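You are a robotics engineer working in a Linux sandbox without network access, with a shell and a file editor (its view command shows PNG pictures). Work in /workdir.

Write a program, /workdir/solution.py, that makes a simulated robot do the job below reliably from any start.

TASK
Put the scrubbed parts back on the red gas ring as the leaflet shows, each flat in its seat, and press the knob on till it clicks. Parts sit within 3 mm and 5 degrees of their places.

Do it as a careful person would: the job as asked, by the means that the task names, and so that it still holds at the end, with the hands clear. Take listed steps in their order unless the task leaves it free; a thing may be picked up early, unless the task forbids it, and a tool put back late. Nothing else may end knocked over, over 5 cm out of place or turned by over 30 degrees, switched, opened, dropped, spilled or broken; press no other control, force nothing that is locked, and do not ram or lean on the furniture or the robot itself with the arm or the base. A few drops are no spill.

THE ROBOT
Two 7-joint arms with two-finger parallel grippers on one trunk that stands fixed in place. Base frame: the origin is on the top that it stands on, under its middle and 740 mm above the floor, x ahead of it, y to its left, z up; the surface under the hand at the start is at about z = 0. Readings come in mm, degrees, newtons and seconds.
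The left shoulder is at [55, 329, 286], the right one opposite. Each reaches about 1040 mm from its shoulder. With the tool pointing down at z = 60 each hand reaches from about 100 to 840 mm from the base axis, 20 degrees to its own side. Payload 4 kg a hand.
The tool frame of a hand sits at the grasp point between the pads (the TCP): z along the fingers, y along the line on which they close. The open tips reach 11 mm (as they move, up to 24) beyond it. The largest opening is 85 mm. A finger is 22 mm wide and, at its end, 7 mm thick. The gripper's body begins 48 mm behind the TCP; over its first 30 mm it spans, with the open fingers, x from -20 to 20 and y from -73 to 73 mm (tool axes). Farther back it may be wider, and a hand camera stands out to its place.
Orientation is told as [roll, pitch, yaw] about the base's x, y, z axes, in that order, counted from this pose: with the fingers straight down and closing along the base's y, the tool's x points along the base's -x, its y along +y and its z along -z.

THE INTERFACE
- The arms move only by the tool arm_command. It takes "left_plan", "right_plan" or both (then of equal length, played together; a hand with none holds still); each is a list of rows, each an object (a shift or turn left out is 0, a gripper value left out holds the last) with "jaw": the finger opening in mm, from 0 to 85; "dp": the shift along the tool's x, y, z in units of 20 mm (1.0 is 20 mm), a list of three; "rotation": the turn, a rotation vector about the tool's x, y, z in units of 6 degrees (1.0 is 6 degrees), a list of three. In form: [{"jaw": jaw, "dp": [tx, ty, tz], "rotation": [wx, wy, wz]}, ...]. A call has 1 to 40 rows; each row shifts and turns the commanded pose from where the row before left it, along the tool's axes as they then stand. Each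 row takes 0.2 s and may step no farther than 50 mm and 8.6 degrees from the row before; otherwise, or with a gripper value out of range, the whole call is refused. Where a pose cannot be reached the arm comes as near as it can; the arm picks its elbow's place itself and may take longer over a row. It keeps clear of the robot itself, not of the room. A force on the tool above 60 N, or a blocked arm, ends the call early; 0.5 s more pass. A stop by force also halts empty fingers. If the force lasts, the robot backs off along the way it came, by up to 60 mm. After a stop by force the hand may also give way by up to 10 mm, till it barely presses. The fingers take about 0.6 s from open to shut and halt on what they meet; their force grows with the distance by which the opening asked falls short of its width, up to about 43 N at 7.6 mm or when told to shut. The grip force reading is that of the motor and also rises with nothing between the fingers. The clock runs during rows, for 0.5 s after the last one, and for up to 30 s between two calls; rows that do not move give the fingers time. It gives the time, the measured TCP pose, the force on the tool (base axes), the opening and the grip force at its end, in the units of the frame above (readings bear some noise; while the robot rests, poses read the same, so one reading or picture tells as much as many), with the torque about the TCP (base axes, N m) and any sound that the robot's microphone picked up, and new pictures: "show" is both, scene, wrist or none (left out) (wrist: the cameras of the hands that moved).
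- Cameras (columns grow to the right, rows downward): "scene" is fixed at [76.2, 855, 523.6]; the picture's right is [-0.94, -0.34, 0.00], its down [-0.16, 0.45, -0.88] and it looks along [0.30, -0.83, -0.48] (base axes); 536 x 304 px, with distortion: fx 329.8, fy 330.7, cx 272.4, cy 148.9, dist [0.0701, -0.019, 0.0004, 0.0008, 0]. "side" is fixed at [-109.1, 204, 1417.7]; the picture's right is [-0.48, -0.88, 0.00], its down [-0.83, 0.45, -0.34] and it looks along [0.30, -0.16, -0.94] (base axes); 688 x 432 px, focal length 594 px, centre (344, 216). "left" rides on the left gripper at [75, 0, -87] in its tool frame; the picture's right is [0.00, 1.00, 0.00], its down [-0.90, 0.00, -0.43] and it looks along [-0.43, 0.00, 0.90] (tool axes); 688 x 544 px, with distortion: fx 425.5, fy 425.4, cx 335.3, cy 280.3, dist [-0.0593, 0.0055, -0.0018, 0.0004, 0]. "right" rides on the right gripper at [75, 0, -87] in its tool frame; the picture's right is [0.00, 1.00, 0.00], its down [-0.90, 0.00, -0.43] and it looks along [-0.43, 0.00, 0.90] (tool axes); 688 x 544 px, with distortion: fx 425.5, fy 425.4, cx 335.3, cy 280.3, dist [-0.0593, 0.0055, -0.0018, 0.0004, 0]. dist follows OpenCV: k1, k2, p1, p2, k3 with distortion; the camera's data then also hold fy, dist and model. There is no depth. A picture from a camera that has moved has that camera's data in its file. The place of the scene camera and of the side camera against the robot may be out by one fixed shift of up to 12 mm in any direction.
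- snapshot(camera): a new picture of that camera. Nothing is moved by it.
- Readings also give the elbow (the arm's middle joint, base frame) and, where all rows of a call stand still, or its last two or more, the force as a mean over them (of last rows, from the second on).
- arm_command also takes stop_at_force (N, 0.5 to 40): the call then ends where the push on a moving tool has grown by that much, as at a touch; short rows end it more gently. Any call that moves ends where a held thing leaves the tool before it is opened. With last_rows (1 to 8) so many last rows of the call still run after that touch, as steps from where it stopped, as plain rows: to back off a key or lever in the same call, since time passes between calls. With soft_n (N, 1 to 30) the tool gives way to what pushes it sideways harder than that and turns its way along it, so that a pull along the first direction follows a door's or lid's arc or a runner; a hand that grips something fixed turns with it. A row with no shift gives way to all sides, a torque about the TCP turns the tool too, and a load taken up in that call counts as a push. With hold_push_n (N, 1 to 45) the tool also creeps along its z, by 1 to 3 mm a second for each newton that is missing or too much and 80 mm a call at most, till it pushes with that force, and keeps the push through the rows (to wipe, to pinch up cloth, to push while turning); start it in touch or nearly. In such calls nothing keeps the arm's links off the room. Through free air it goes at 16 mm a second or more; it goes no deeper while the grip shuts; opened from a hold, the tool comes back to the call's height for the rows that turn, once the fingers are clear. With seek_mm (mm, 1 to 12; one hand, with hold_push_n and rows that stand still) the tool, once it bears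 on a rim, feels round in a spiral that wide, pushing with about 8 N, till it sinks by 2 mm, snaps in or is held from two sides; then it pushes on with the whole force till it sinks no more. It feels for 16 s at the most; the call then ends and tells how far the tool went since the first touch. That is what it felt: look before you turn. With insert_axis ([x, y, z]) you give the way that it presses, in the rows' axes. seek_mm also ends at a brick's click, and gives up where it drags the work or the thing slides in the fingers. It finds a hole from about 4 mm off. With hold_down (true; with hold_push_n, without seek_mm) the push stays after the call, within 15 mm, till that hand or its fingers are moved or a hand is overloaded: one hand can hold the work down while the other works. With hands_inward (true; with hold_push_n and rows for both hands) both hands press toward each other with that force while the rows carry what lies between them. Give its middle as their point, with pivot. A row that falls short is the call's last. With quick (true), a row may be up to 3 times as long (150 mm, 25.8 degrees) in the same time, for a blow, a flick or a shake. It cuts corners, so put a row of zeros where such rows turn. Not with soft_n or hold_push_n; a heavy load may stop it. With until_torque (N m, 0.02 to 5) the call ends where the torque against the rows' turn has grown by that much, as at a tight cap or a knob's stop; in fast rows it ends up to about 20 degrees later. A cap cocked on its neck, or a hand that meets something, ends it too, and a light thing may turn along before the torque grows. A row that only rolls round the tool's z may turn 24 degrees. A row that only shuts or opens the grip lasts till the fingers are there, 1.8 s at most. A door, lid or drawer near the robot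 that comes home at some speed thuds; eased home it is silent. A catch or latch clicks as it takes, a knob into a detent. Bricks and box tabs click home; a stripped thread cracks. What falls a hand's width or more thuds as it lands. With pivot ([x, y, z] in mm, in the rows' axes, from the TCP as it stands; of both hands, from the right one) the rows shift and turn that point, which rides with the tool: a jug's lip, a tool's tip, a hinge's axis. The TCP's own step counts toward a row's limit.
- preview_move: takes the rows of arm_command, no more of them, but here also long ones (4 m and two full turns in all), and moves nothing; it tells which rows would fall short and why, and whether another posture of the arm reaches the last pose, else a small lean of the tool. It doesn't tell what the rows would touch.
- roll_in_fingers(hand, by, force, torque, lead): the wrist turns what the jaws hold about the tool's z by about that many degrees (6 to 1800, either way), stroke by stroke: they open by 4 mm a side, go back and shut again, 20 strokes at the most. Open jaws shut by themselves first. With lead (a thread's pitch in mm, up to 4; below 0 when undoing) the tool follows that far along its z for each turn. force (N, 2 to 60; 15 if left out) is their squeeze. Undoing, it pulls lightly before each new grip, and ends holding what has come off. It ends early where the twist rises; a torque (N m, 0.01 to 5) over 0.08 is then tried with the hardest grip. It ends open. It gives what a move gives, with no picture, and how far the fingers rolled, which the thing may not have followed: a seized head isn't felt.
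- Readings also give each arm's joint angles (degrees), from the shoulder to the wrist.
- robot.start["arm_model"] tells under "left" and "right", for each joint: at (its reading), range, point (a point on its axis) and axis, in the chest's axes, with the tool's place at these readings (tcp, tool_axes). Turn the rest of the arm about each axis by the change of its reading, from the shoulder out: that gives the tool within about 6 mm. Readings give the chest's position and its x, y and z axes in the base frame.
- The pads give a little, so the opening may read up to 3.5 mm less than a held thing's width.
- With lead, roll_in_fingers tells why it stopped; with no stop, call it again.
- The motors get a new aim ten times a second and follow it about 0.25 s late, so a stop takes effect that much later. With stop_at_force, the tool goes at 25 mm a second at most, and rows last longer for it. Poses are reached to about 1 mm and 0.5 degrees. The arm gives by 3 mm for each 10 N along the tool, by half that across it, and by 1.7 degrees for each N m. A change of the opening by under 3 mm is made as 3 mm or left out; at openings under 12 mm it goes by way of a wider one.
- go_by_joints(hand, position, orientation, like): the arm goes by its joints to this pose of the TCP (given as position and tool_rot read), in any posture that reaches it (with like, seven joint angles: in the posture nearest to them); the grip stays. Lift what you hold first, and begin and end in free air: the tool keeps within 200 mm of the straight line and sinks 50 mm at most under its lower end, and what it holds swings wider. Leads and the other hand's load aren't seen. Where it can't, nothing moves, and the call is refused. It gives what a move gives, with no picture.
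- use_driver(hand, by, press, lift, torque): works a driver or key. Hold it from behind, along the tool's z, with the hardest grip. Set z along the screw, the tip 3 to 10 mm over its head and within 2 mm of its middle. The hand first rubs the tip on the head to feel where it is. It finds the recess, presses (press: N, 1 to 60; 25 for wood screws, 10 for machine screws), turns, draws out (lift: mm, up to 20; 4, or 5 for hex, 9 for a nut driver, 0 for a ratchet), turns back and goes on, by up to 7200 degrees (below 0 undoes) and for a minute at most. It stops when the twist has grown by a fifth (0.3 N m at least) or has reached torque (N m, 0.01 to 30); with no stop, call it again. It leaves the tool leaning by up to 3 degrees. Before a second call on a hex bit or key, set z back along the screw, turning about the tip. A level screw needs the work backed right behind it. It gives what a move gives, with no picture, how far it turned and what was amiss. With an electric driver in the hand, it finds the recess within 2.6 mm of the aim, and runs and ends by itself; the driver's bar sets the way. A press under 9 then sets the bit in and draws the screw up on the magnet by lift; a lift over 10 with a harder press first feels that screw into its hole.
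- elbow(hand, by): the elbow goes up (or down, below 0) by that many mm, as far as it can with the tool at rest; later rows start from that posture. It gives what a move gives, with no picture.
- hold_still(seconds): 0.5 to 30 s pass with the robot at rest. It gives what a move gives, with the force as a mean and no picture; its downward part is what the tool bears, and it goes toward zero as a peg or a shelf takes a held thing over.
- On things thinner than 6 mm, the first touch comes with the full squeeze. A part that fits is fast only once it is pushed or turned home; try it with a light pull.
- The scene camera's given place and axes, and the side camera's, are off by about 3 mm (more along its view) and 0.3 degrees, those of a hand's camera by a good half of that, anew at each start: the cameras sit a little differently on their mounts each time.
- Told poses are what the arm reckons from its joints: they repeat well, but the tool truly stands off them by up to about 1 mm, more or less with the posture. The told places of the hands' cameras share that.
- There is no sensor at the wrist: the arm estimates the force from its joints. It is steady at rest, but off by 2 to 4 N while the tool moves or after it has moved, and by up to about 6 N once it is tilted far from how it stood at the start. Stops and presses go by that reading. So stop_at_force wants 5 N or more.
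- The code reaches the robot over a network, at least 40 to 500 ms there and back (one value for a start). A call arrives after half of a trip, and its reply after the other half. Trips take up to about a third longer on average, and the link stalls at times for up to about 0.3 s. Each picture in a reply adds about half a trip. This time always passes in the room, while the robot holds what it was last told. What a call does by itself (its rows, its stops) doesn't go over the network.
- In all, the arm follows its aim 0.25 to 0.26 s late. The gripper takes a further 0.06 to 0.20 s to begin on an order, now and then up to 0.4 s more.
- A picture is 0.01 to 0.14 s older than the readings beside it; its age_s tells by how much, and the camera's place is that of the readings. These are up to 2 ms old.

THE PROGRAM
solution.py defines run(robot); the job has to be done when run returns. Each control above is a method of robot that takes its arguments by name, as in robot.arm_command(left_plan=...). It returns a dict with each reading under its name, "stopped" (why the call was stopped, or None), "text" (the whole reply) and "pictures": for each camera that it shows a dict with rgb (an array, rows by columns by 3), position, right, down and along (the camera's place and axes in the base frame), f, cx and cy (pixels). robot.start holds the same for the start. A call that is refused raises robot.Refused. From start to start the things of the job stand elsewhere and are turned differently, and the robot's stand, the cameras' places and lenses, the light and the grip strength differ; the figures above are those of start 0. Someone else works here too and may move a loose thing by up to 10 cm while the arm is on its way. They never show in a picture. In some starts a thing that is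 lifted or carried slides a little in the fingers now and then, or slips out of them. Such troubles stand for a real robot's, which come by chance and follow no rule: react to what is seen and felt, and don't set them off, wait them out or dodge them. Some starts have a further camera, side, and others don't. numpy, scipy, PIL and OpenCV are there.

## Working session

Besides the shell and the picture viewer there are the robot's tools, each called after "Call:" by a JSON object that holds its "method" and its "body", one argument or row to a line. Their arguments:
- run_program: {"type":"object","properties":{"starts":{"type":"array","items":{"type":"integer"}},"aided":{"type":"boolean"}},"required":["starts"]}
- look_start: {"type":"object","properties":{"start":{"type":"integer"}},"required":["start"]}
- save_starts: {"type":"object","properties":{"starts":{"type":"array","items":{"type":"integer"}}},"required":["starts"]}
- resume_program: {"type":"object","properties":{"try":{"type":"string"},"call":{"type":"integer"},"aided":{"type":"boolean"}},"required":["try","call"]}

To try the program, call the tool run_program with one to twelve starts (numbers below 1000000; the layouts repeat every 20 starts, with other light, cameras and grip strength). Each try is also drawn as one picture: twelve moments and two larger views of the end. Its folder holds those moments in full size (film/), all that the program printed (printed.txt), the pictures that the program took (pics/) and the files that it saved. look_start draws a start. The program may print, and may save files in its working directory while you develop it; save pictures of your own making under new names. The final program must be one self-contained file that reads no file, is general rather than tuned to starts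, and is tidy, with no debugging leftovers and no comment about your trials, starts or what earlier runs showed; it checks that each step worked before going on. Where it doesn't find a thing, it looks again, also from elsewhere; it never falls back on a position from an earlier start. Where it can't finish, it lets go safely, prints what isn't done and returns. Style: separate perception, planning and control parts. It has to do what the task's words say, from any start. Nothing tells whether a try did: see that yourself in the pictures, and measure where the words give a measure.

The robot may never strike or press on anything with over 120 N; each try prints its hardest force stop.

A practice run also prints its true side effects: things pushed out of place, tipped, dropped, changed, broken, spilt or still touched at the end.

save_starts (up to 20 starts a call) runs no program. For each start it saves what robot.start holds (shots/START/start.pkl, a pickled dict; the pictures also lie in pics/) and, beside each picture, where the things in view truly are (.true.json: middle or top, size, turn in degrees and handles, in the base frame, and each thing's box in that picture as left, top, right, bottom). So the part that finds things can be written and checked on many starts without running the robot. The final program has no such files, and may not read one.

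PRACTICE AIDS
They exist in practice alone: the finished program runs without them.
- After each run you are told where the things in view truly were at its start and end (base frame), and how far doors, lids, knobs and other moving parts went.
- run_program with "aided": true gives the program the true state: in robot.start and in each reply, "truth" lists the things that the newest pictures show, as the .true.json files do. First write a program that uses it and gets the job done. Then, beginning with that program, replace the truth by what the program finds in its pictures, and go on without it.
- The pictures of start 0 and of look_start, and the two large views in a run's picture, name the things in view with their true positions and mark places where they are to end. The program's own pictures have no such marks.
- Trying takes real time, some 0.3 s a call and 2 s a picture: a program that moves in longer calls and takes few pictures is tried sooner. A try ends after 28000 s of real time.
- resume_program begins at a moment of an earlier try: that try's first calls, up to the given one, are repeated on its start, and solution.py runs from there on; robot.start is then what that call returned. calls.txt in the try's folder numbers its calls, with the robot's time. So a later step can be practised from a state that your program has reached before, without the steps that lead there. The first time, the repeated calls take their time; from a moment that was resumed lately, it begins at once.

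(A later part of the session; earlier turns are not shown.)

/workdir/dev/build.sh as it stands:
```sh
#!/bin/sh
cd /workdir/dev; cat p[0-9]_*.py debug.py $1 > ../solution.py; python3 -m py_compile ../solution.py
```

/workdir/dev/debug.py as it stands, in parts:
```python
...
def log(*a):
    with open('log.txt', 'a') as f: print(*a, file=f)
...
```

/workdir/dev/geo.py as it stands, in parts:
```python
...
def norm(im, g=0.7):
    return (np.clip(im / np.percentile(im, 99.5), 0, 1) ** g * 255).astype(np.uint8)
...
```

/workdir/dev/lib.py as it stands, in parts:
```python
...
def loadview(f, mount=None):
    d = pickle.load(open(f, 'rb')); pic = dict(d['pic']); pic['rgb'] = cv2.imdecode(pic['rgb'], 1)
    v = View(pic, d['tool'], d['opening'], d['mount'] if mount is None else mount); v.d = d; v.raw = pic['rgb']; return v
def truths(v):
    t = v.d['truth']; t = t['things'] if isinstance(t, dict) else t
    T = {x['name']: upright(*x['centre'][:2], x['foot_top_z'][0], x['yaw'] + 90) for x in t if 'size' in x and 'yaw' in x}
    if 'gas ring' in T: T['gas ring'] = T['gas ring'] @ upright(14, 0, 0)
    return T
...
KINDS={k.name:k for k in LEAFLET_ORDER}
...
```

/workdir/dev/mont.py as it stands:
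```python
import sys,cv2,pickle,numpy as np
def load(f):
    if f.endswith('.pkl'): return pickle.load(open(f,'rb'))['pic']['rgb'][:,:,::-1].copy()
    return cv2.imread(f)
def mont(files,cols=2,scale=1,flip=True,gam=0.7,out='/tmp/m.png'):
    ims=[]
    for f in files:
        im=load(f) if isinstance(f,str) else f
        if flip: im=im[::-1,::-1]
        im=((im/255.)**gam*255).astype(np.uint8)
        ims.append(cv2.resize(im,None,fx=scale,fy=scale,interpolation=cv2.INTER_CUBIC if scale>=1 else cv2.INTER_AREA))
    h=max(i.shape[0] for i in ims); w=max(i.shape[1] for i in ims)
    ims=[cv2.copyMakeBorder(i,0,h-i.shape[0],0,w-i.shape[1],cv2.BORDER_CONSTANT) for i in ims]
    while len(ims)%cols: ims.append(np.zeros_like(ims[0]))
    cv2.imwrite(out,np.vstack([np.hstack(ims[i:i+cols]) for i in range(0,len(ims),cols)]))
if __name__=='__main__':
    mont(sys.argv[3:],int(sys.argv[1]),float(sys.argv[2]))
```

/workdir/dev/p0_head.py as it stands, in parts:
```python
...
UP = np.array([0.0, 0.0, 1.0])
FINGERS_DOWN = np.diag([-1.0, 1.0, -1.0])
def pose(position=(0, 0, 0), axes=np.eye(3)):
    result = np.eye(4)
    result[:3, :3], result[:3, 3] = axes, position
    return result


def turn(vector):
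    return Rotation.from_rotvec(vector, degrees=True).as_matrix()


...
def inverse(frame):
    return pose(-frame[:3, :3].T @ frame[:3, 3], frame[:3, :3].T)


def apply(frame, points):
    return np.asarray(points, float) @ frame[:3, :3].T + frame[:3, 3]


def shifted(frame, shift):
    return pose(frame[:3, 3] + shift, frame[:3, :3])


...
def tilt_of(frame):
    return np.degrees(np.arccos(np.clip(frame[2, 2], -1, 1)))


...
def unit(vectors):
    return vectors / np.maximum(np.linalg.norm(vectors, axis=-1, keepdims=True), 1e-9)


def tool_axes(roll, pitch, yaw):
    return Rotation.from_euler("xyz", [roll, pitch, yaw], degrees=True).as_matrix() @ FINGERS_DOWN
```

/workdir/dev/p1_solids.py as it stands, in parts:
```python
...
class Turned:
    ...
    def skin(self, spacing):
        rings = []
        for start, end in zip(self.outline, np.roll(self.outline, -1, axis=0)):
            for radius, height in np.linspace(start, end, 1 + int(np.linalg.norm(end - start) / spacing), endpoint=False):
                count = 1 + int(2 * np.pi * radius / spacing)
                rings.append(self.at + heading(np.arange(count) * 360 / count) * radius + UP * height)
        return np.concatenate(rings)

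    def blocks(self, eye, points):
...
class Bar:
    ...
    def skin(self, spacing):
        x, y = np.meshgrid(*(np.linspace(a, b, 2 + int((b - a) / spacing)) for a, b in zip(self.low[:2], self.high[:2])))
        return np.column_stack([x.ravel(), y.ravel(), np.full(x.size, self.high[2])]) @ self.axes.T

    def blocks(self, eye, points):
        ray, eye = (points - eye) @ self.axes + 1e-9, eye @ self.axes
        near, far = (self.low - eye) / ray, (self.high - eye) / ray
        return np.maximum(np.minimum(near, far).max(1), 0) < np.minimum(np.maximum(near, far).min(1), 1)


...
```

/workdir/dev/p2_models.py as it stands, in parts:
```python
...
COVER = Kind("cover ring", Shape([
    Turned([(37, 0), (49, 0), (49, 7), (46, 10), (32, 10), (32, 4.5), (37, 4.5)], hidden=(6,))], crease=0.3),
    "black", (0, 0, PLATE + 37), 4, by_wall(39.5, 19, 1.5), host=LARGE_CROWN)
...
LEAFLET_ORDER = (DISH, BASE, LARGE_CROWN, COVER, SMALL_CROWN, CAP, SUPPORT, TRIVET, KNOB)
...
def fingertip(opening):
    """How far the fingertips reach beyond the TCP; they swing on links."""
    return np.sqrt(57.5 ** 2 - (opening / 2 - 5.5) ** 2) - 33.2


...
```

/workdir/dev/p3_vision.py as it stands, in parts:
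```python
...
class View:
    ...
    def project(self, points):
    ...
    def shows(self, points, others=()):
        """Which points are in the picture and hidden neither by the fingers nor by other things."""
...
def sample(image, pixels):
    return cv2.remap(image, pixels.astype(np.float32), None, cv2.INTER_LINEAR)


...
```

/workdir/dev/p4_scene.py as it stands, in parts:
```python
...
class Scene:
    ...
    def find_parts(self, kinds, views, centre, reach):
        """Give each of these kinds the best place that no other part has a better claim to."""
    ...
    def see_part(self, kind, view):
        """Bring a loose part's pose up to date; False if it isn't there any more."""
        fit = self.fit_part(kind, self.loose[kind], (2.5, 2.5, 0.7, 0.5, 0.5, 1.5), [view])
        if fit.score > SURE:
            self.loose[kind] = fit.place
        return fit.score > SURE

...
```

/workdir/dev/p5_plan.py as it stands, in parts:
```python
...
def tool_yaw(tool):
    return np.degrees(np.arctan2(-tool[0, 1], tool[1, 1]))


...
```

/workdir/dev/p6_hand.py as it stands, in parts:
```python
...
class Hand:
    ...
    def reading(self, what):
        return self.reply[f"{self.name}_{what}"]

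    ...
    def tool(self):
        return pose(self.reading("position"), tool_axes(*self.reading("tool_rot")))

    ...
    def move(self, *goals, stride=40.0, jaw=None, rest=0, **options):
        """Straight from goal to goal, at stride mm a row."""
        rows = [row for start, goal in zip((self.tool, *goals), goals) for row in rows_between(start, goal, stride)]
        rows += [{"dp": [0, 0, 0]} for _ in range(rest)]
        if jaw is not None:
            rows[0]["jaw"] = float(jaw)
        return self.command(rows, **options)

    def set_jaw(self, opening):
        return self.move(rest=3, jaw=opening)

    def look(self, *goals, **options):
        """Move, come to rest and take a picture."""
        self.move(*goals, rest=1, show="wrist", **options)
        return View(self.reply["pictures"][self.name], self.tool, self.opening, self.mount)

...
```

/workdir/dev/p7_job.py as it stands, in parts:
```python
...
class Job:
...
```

View /tmp/m.png

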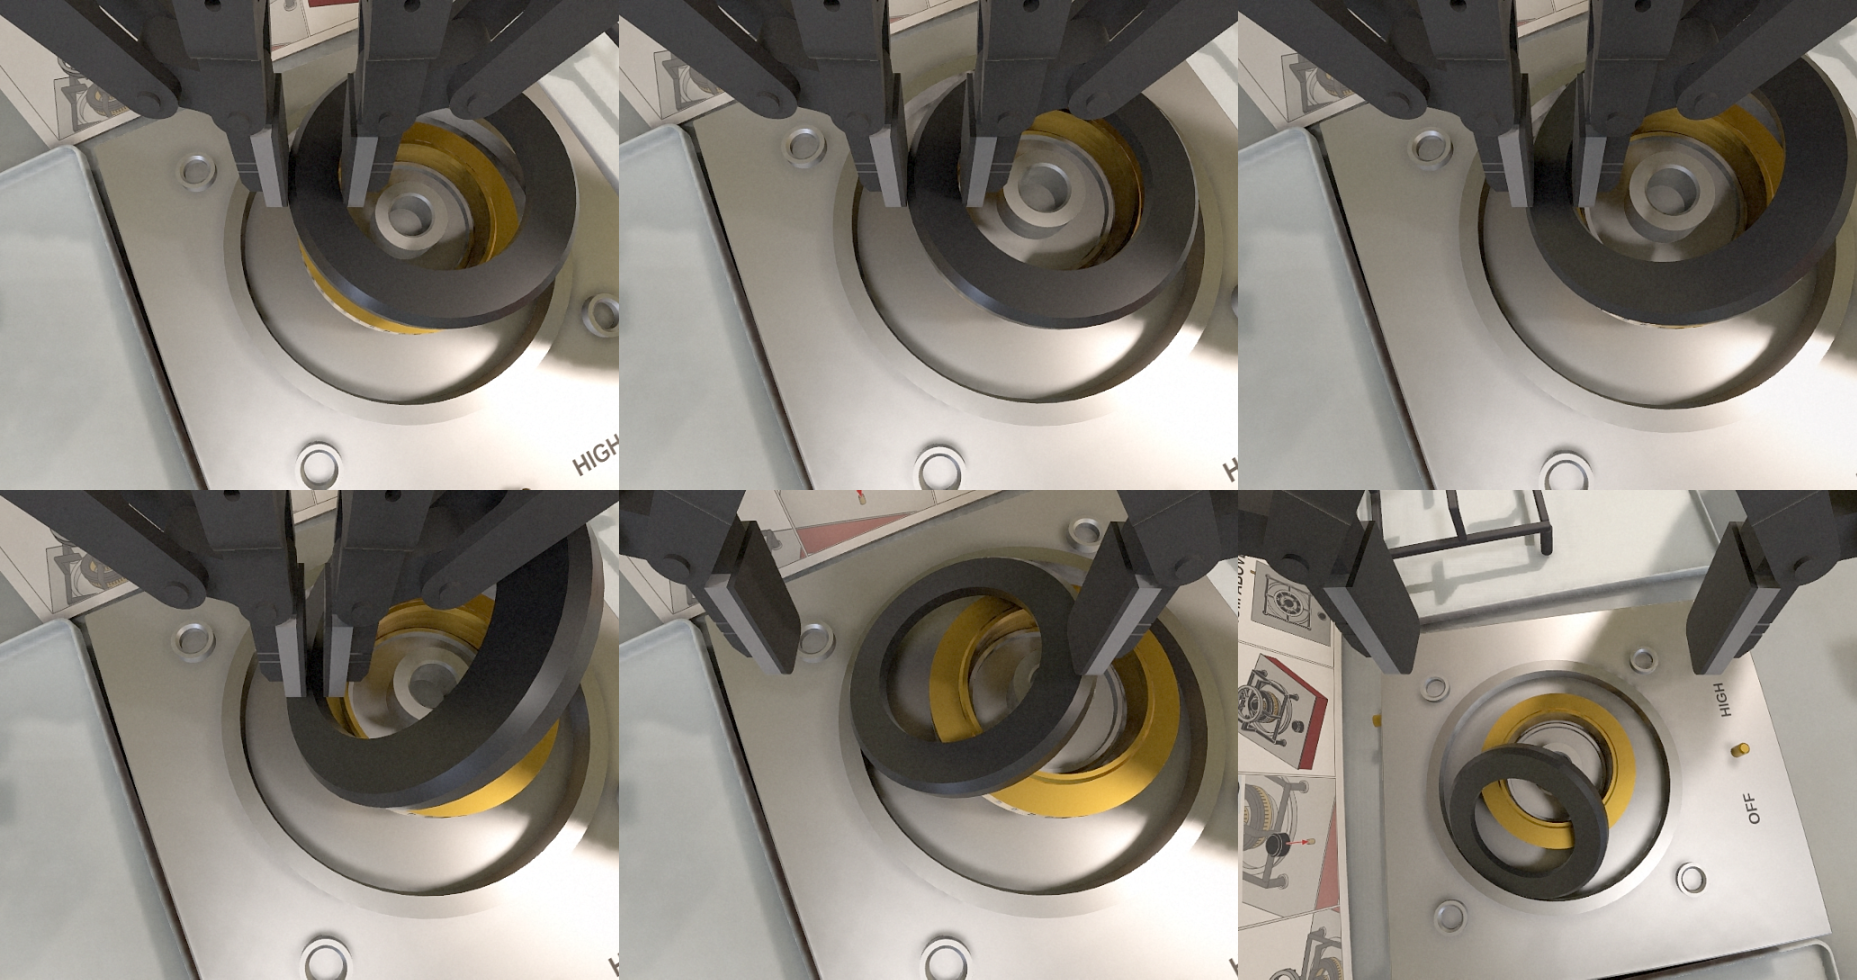

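```bash
cd /workdir; sed -n '60,100p' runs/008_start4/calls.txt | cut -c1-200; grep -n "cover" -A14 runs/008_start5/log.txt | grep -E "sight|LOWERED|=====|\[r t" | cut -c1-220 | tail -22
```

```text
60 159.2 s arm_command
61 160.7 s arm_command
62 162.5 s arm_command
63 163.3 s arm_command
64 164.9 s arm_command
65 166.5 s arm_command
66 168.0 s arm_command
67 171.9 s arm_command
68 173.7 s arm_command
69 175.8 s arm_command
70 177.2 s arm_command
71 182.4 s arm_command
72 183.9 s arm_command
73 185.9 s arm_command
74 186.7 s arm_command
75 188.0 s arm_command
76 190.1 s arm_command
77 191.3 s arm_command
78 193.2 s arm_command
79 196.0 s arm_command
80 199.5 s arm_command
81 201.6 s arm_command
82 205.4 s arm_command
83 207.6 s arm_command
84 209.6 s arm_command
85 213.0 s arm_command
134-  [r t=168.2 [296.0, -381.6, 130.3] [0.0, 10.1, -87.9] err [-1.4, -0.4, 0.3, 0.2, -0.1, -0.3] F [-0.2, -0.3, 0.5] jaw 29.6 J [-12, 12, 14, 135, -19, 40, 133]   ]
137-  [r t=170.1 [297.8, -381.2, 50.4] [-0.2, 9.8, -87.4] err [-0.2, 0.3, -1.1, -0.0, 0.0, 0.2] F [0.7, 1.4, 0.9] jaw 29.6 J [-18, 27, 8, 140, -34, 22, 150]   ]
140-  [r t=172.3 [298.9, -381.6, 32.3] [-0.2, 9.9, -87.4] err [0.8, 0.0, 0.7, -0.0, 0.2, 0.2] F [1.4, -1.1, 1.1] jaw 29.6 J [-21, 31, 3, 140, -38, 17, 154]   ]
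141-  [r t=173.9 [298.8, -381.6, 34.4] [0.0, 10.0, -87.4] err [-0.1, 0.0, 2.1, 0.1, -0.2, -0.0] F [0.9, 0.2, 6.6] jaw 17.2 J [-21, 30, 3, 140, -38, 17, 154]   ]
142-  [r t=175.0 [299.2, -381.0, 87.6] [0.0, 9.8, -87.4] err [-125.5, -383.5, -70.4, -0.3, 0.0, 8.6] F [0.3, -0.7, -1.6] jaw 0.0 J [-13, 20, 13, 138, -26, 30, 142] stopped in row 3 (right hand): the held thing left the t
173:===== cover ring right [ 267.37 -378.12    4.13] yaw 7.40 tilt 0.03 tool yaw -58 lean 15 opening 30.0 seat yaw 0.0
174-  [r t=189.7 [236.9, -404.0, 129.5] [-0.2, 15.0, -57.8] err [-0.5, 0.6, -0.5, -0.1, 0.2, -0.2] F [1.0, 0.7, 2.0] jaw 29.6 J [-16, 13, 21, 136, -14, 47, 169]   ]
177-  [r t=191.7 [237.4, -404.6, 53.1] [-0.3, 15.0, -57.9] err [-0.2, 0.3, 0.7, -0.2, 0.1, -0.2] F [0.8, 0.2, 1.3] jaw 29.6 J [-30, 28, 4, 140, -17, 27, 172]   ]
180-  [r t=194.1 [238.2, -405.7, 32.0] [0.3, 14.9, -57.3] err [0.3, -0.4, 0.1, 0.0, -0.3, 0.2] F [1.1, -0.3, 0.4] jaw 29.6 J [-39, 32, -7, 140, -8, 21, 163]   ]
181-  [r t=195.8 [238.2, -405.6, 32.2] [0.2, 14.9, -57.3] err [0.0, 0.1, 0.2, -0.1, 0.1, 0.0] F [0.9, 0.4, 0.5] jaw 18.4 J [-38, 32, -7, 140, -8, 21, 162]   ]
182-  [r t=201.4 [352.7, -11.9, 155.9] [0.2, 15.1, -65.9] err [0.3, -0.7, -0.1, 0.2, 0.1, -0.0] F [1.5, -0.6, -0.9] jaw 18.4 J [18, 28, -27, 107, -3, 43, 75]   ]
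184-  sight 0.67 [ 0.7  -1.5   0.21  0.12 -0.17  0.  ] ring 0.83 [-0.42 -0.22  0.2   0.01  0.03 -0.05] off [ 1.34 -1.86 28.93  0.32 -0.1   0.03]
185-  [r t=203.2 [352.2, -9.8, 134.6] [0.2, 15.0, -65.9] err [1.0, 0.3, 0.5, 0.2, -0.1, 0.0] F [1.5, 0.4, -0.7] jaw 18.4 J [18, 30, -26, 109, -3, 39, 75]   ]
187-  sight 0.67 [-0.16 -0.1   0.12 -0.23 -0.18 -0.  ] ring 0.8 [-0.36 -0.39 -0.09  0.06  0.07 -0.04] off [ 0.52  0.32  8.02 -0.04 -0.36  0.02]
188-  [r t=205.5 [351.1, -10.5, 127.0] [-0.3, 14.9, -66.0] err [-0.5, -0.1, 1.7, -0.3, 0.0, 0.0] F [-1.0, 0.1, 4.7] jaw 18.4 J [19, 31, -26, 109, -2, 39, 75]   ]
189-  [r t=206.4 [351.1, -10.5, 127.0] [-0.3, 15.0, -66.0] err [0.0, 0.0, 0.0, 0.1, 0.0, 0.0] F [-1.1, 0.2, 4.6] jaw 18.4 J [19, 31, -26, 109, -2, 39, 75]   ]
191-  sight 0.71 [ 0.24 -0.3   0.05 -0.16 -0.12  0.  ] ring 0.82 [-0.32 -0.51  0.09  0.05  0.02 -0.08] off [-0.47 -0.68 -0.04 -0.39  0.    0.09]
192-  LOWERED [-0.47 -0.68 -0.04 -0.39  0.    0.09]
193-  [r t=208.9 [351.0, -10.6, 126.9] [-0.3, 15.0, -66.0] err [-0.1, -0.1, -0.1, 0.0, 0.0, 0.0] F [0.0, 1.3, 0.7] jaw 22.4 J [19, 31, -26, 109, -2, 39, 75]   ]
199-===== small crown left [477.06 421.64   4.28] yaw 3.82 tilt 0.03 tool yaw 49 lean 0 opening 45.0 seat yaw 0.0
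200-  [r t=216.3 [329.9, -500.2, 229.2] [0.2, 0.0, -79.9] err [-0.1, -0.2, -0.8, 0.0, -0.2, 0.1] F [-0.1, 0.3, -0.5] jaw 85.2 J [-34, 7, -1, 115, 0, 58, 133]   ]
211-  sight 0.68 [-0.03  0.12 -0.65  0.35 -0.22 -0.  ] ring 0.7 [-0.24 -0.22  0.25 -0.18 -0.06 -0.07] off [ 2.13 -0.56 36.17  0.07 -0.08  0.37]
```

```bash
cd /workdir/dev; cat > resume.py <<'E'

import glob as _glob
def restore(robot, table):
    """dev only: rebuild the job's state from the saved views of an earlier try."""
    import pickle
    t = robot.start['time']
    first = pickle.load(open('/workdir/shots/0/start.pkl', 'rb'))
    robot.start.setdefault('arm_model', first['arm_model'])
    here = np.array(robot.start['right_position'] + robot.start['left_position']) if isinstance(robot.start['right_position'], list) else np.r_[robot.start['right_position'], robot.start['left_position']]
    best = None
    for folder in table:
        ds = [pickle.load(open(f, 'rb')) for f in sorted(_glob.glob(f'/workdir/runs/{folder}/v*.pkl'))]
        for i, d in enumerate(ds):
            e = abs(d['time'] - t) + np.abs(d['tool'][:3, 3] - np.array(robot.start[d['hand'] + '_position'])).max()
            if best is None or e < best[0]: best = (e, folder, ds, i)
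    e, folder, ds, i = best
    log('restored from', folder, 'view', i + 1, 'mismatch', e)
    job = Job(robot); kinds = {k.name: k for k in LEAFLET_ORDER}
    for h in job.hands:
        h.mount = [d['mount'] for d in ds if d['hand'] == h.name][-1]
    st = ds[i]['state']; sc = job.scene
    sc.ring, sc.trays = st['ring'], st['trays']
    sc.loose = {kinds[n]: p for n, p in st['loose'].items()}; sc.seated = {kinds[n]: p for n, p in st['seated'].items()}
    job.busy = [h for h in job.hands if h.name == ds[i]['hand']][0]
    return job
def truth_of(hand, name):
    t = hand.reply.get('truth') or []; t = t['things'] if isinstance(t, dict) else t
    return [(x['centre'], x['tilt']) for x in t if x['name'] == name]
E
cat > x1.py <<'E'

def run(robot):
    job = restore(robot, ['008_start0', '008_start4', '008_start5'])
    hand, sc, kind = job.busy, job.scene, COVER
    yaw0 = tool_yaw(hand.tool); lean0 = round(tilt_of(hand.tool @ pose(axes=FINGERS_DOWN)) / 5) * 5
    side = np.sign((inverse(hand.tool) @ sc.loose[kind])[1, 3])
    for lean in (lean0, lean0 + 10):
      for floor, jaw in ((0, 0), (0, 15.5), (1.5, 0), (1.5, 15.5), (3, 0), (3, 15.5)):
        def grip():
            axes = tool_axes(0, lean, yaw0)
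            tips = sc.loose[kind][:3, 3] * (1, 1, 0) - side * axes[:, 1] * 39.5 + UP * (sc.loose[kind][2, 3] + floor + 11 * np.sin(np.radians(lean)))
            return pose(tips - axes[:, 2] * fingertip(19), axes)
        view = hand.look(shifted(grip(), UP * 60), jaw=30)
        if not sc.see_part(kind, view):
            sc.find_parts([kind], [view], sc.loose[kind][:3, 3], 80)
        view = hand.look(shifted(grip(), UP * 20)); sc.see_part(kind, view)
        g = grip()
        hand.move(shifted(g, UP * 10), g, stride=4, stop_at_force=7, rest=1)
        z0 = hand.tool[2, 3] - g[2, 3]
        hand.set_jaw(jaw)
        res = [f'z {z0:.1f} closed {hand.opening} gf {hand.reading("gripper_force")} dz {hand.tool[2,3]-g[2,3]:.1f} Fz {hand.reading("ft_force")[2]}']
        g = hand.tool
        tips = apply(g, (0, 0, fingertip(19)))
        for a in (3, 6, 9, 12, 16):
            if hand.opening < 16: break
            axis = np.cross(UP, side * g[:3, 1])
            spun = pose(tips, turn(axis * a)) @ pose(-tips) @ g
            hand.move(shifted(g, UP * 10), shifted(spun, UP * (10 + a)), stride=10)
            hand.move(shifted(spun, UP * 1.0), stride=4, rest=1)
            j1 = hand.opening
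            hand.move(shifted(spun, UP * 5), shifted(g, UP * 5), stride=10, rest=1)
            res.append(f'{a}: {j1} {hand.opening}')
            if hand.opening < 16: break
        log('RESULT lean', lean, 'floor', floor, 'jaw', jaw, ' | '.join(res))
        hand.move(shifted(g, UP * 1), stride=4, stop_at_force=7)
        hand.set_jaw(30)
        hand.move(shifted(hand.tool, UP * 40))
E
cat resume.py x1.py > /tmp/x.py; ./build.sh /tmp/x.py; grep -n "===== cover" -A6 ../runs/008_start0/log.txt | cut -c1-100; sed -n '55,70p' ../runs/008_start0/calls.txt
```

```text
172:===== cover ring right [ 299.39 -405.01    3.59] yaw 13.95 tilt 0.30 tool yaw -96 lean 0 opening
173-  [r t=176.9 [339.7, -409.6, 128.6] [-0.4, 0.3, -96.0] err [0.9, -0.4, -1.4, 0.3, 0.1, 0.0] F [1
174-  [view 40 right t=176.9 cpu=24]
175-    fit cover ring 0.74 211 [ 299.64 -404.96    3.54] yaw 13.95 tilt 0.62 [ 0.24  0.05 -0.05 -0.
176-  [r t=178.7 [340.0, -407.9, 48.7] [-0.5, -0.3, -95.9] err [0.8, 1.1, -0.6, -0.0, -0.1, 0.1] F [
177-  [view 41 right t=178.7 cpu=24]
178-    fit cover ring 0.73 166 [ 299.91 -404.91    3.77] yaw 13.95 tilt 0.23 [ 0.27  0.05  0.23  0.
55 156.9 s arm_command
56 158.5 s arm_command
57 163.2 s arm_command
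58 164.8 s arm_command
59 166.6 s arm_command
60 167.4 s arm_command
61 169.4 s arm_command
62 171.0 s arm_command
63 172.6 s arm_command
64 176.9 s arm_command
65 178.7 s arm_command
66 180.7 s arm_command
67 182.3 s arm_command
68 187.8 s arm_command
69 189.4 s arm_command
70 191.3 s arm_command
```

Call:
{"method": "resume_program", "body": {
  "try": "008_start0",
  "call": 64,
  "aided": true
}}

```text
start 0: the program ran to its end; ended at 522 s after 243 calls; force stops 0; side effects: none; picture: runs/009_start0/film.png
truly, at the start (base frame, mm): gas ring middle [366.0, 14.0, 40.0], turned -85.0 degrees; drip dish middle [434.0, 295.0, 11.0], turned -85.0 degrees; burner base middle [258.0, 254.0, 22.0], turned -85.0 degrees; large crown middle [270.0, -284.0, 13.0], turned -76.0 degrees; cover ring middle [300.0, -405.0, 9.0], turned -76.0 degrees; small crown middle [470.0, 422.0, 17.0], turned -85.0 degrees; burner cap middle [405.0, 416.0, 9.0], turned -85.0 degrees; pan support middle [458.0, -305.0, 42.0], turned -76.0 degrees; pot trivet middle [263.0, 373.0, 12.0], turned -85.0 degrees; control knob middle [348.0, 411.0, 14.0], turned -85.0 degrees; gas ring leaflet middle [649.0, -14.0, 133.0], turned -90.0 degrees; burner tray middle [353.0, 323.0, 9.0], turned -85.0 degrees; trivet tray middle [388.0, -322.0, 7.0], turned -76.0 degrees
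truly, at the end (base frame, mm): gas ring middle [366.0, 14.0, 40.0], turned -85.0 degrees; drip dish middle [379.0, 15.0, 69.0], turned -85.0 degrees; burner base middle [380.0, 14.0, 84.0], turned -85.0 degrees; large crown middle [380.0, 15.0, 94.0], turned -85.0 degrees; cover ring middle [330.0, -422.0, 9.0], turned -59.0 degrees; small crown middle [469.0, 422.0, 17.0], turned -85.0 degrees; burner cap middle [405.0, 416.0, 9.0], turned -85.0 degrees; pan support middle [458.0, -305.0, 42.0], turned -76.0 degrees; pot trivet middle [263.0, 373.0, 12.0], turned -85.0 degrees; control knob middle [348.0, 411.0, 14.0], turned -85.0 degrees; trivet tray middle [388.0, -322.0, 7.0], turned -76.0 degrees; orange cloth middle [363.0, -570.0, 26.0], its own corners [[437.0, -607.0, 3.0], [354.0, -523.0, 3.0], [266.0, -515.0, 3.0], [362.0, -694.0, 3.0]], 28% lying open; burner tray middle [352.0, 323.0, 9.0], turned -85.0 degrees; soap box middle [230.0, -740.0, 17.0], turned -86.0 degrees; steel wool box middle [140.0, -740.0, 20.0], turned -93.0 degrees
```

```bash
cd /workdir; grep -E "RESULT|restored" runs/009_start0/log.txt; cat runs/009_start0/printed.txt
```

```text
restored from 008_start0 view 40 mismatch 0.10000000000002274
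RESULT lean 0 floor 0 jaw 0 z 0.1 closed 18.4 gf 42.7 dz 0.3 Fz 1.5 | 3: 18.4 18.4 | 6: 18.4 18.4 | 9: 18.4 18.4 | 12: 18.4 18.4 | 16: 18.4 18.4
RESULT lean 0 floor 0 jaw 15.5 z -0.3 closed 18.4 gf 12.6 dz 0.3 Fz 3.8 | 3: 18.4 18.4 | 6: 18.4 18.4 | 9: 18.8 18.8 | 12: 18.8 18.8 | 16: 18.8 18.8
RESULT lean 0 floor 1.5 jaw 0 z 0.1 closed 18.4 gf 42.7 dz 0.2 Fz 0.7 | 3: 18.4 18.4 | 6: 18.4 18.4 | 9: 18.4 18.4 | 12: 18.4 18.4 | 16: 18.4 18.4
RESULT lean 0 floor 1.5 jaw 15.5 z 1.0 closed 18.4 gf 13.4 dz 0.9 Fz 0.3 | 3: 18.4 18.4 | 6: 18.8 18.8 | 9: 18.4 18.8 | 12: 18.4 18.4 | 16: 18.4 18.4
RESULT lean 0 floor 3 jaw 0 z -0.7 closed 18.4 gf 43.0 dz -0.6 Fz -0.2 | 3: 18.4 18.4 | 6: 18.4 18.4 | 9: 18.4 18.4 | 12: 18.4 18.4 | 16: 18.4 18.4
RESULT lean 0 floor 3 jaw 15.5 z 0.1 closed 18.4 gf 12.6 dz 0.1 Fz 0.9 | 3: 18.4 18.4 | 6: 18.4 18.4 | 9: 18.4 18.4 | 12: 15.2 15.2
RESULT lean 10 floor 0 jaw 0 z 0.3 closed 18.4 gf 42.9 dz 0.3 Fz 0.1 | 3: 18.4 18.4 | 6: 18.4 18.4 | 9: 18.4 18.4 | 12: 15.2 15.2
RESULT lean 10 floor 0 jaw 15.5 z 0.2 closed 18.8 gf 12.6 dz 0.4 Fz 0.2 | 3: 18.8 18.8 | 6: 18.4 18.4 | 9: 18.4 16.8 | 12: 16.0 16.8 | 16: 15.2 16.0
RESULT lean 10 floor 1.5 jaw 0 z 0.1 closed 18.8 gf 43.2 dz 0.2 Fz 1.2 | 3: 16.0 16.0 | 6: 14.8 14.8
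RESULT lean 10 floor 1.5 jaw 15.5 z -0.7 closed 18.4 gf 12.8 dz -0.6 Fz 0.5 | 3: 18.4 18.4 | 6: 18.4 18.4 | 9: 18.0 18.0 | 12: 17.2 17.2 | 16: 16.4 17.2
RESULT lean 10 floor 3 jaw 0 z -0.3 closed 18.4 gf 42.5 dz -0.2 Fz -0.2 | 3: 18.0 18.0 | 6: 17.6 17.6 | 9: 0.0 0.0
RESULT lean 10 floor 3 jaw 15.5 z -0.2 closed 18.4 gf 12.4 dz -0.1 Fz 1.5 | 3: 18.4 18.4 | 6: 18.4 18.4 | 9: 18.0 18.0 | 12: 17.6 16.8 | 16: 15.6 15.6
```

```bash
cd /workdir/dev; cat > t15.py <<'E'
from lib import *
s=pickle.load(open('../shots/0/start.pkl','rb'))
for k,v in s['arm_model']['right'].items(): print(k,np.array(v).tolist())
print([k for k in s])
import collections
res=collections.defaultdict(list); ims=[]
for run in (0,2,3,5,6,7,8):
  for f in sorted(glob.glob(f'../runs/008_start{run}/v*.pkl'))[10::2]:
    v=loadview(f); st=v.d['state']; 
    bodies={n:p for n,p in st['loose'].items()}; bodies.update({n:st['ring']@p for n,p in st['seated'].items()})
    T=truths(v)
    for n,place in bodies.items():
        if n not in T or np.linalg.norm(T[n][:3,3]-place[:3,3])>4: continue
        sh=KINDS[n].shape; eye=apply(inverse(place),v.camera[:3,3])
        pts=apply(place,sh.skin[~sh.blocks(eye,sh.skin+.5*unit(eye-sh.skin))]); N=len(pts)
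        pts=pts[v.shows(pts,[(KINDS[m].shape,p) for m,p in bodies.items() if m!=n])]
        if len(pts)<.5*N: continue
        c=np.median(sample(v.rgb,v.project(pts)[None])[0],axis=0); ref=np.median(v.rgb[:320:4,::4],axis=(0,1))
        fing=np.median(v.rgb[500:540:2,20:660:4],axis=(0,1))
        r,g,b=(c+1)/(ref+1); res[n].append((c.mean()/ref.mean(),(r-b)/(r+b),c.mean()/np.percentile(v.rgb[::4,::4].mean(2),90)))
for n,a in res.items():
    a=np.array(a); print(n,len(a),'bright',np.percentile(a[:,0],[0,5,50,95,100]),'yellow',np.percentile(a[:,1],[0,5,50,95,100]),'b90',np.percentile(a[:,2],[0,5,50,95,100]))
fs=sorted(glob.glob('../runs/008_start3/v*.pkl'))
mont([loadview(f).raw[:,:,::-1].copy() for f in (fs[-7],fs[-6],fs[-1])],3,.9,gam=.55)
E
python3 t15.py
```

```text
at [43.15, 20.4, -1.84, 88.61, 0.68, 71.04, 134.95]
range [[-175.0, 175.0], [-126.0, 126.0], [-175.0, 175.0], [2.0, 145.0], [-175.0, 175.0], [-117.0, 117.0], [-175.0, 175.0]]
point [[60.0, -330.0, -128.3], [63.7, -333.9, 0.0], [121.5, -288.4, 197.2], [170.6, -233.7, 394.5], [305.2, -89.6, 326.7], [375.8, -18.6, 292.2], [375.6, -18.5, 124.7]]
axis [[0.0, 0.0, 1.0], [-0.6839, 0.7296, 0.0], [-0.2543, -0.2384, -0.9373], [-0.7055, 0.7086, 0.0112], [-0.6675, -0.6697, 0.3256], [-0.7083, 0.7059, -0.0001], [0.0004, 0.0005, 1.0]]
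slides [False, False, False, False, False, False, False]
tcp [375.5, -18.6, -17.3]
tool_axes [[-1.0, -0.0008, 0.0004], [-0.0008, 1.0, -0.0005], [-0.0004, -0.0005, -1.0]]
['stopped', 'text', 'time', 'left_position', 'left_tool_rot', 'left_ft_force', 'left_wrist_torque', 'left_opening', 'left_gripper_force', 'left_joint angles', 'left_elbow', 'right_position', 'right_tool_rot', 'right_ft_force', 'right_wrist_torque', 'right_opening', 'right_gripper_force', 'right_joint angles', 'right_elbow', 'chest position', 'chest axes', 'pictures', 'arm_model']
control knob 33 bright [0.23 0.26 0.34 0.42 0.62] yellow [-0.03 -0.01  0.02  0.06  0.07] b90 [0.18 0.19 0.25 0.33 0.35]
drip dish 79 bright [0.45 0.49 0.66 0.94 1.04] yellow [-0.05 -0.03  0.03  0.12  0.17] b90 [0.24 0.26 0.32 0.51 0.57]
burner base 38 bright [0.41 0.43 0.63 1.09 1.62] yellow [-0.02 -0.01  0.05  0.38  0.44] b90 [0.21 0.27 0.37 0.59 0.91]
pot trivet 21 bright [0.73 0.73 0.96 1.35 1.59] yellow [-0.04 -0.02 -0.    0.01  0.02] b90 [0.31 0.34 0.72 0.89 0.91]
small crown 24 bright [0.12 0.15 0.4  0.66 0.72] yellow [0.08 0.17 0.58 0.75 0.78] b90 [0.04 0.06 0.22 0.35 0.4 ]
large crown 21 bright [0.14 0.16 0.44 0.8  0.94] yellow [0.03 0.06 0.48 0.66 0.7 ] b90 [0.07 0.09 0.26 0.52 0.62]
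cover ring 71 bright [0.17 0.2  0.36 0.57 0.6 ] yellow [-0.02  0.    0.06  0.12  0.16] b90 [0.07 0.08 0.15 0.35 0.39]
burner cap 54 bright [0.14 0.17 0.37 0.62 1.02] yellow [-0.1  -0.04  0.02  0.14  0.23] b90 [0.06 0.08 0.15 0.32 0.46]
pan support 28 bright [0.2  0.24 0.43 0.54 0.56] yellow [-0.08 -0.04 -0.01  0.03  0.03] b90 [0.15 0.15 0.19 0.22 0.23]
```

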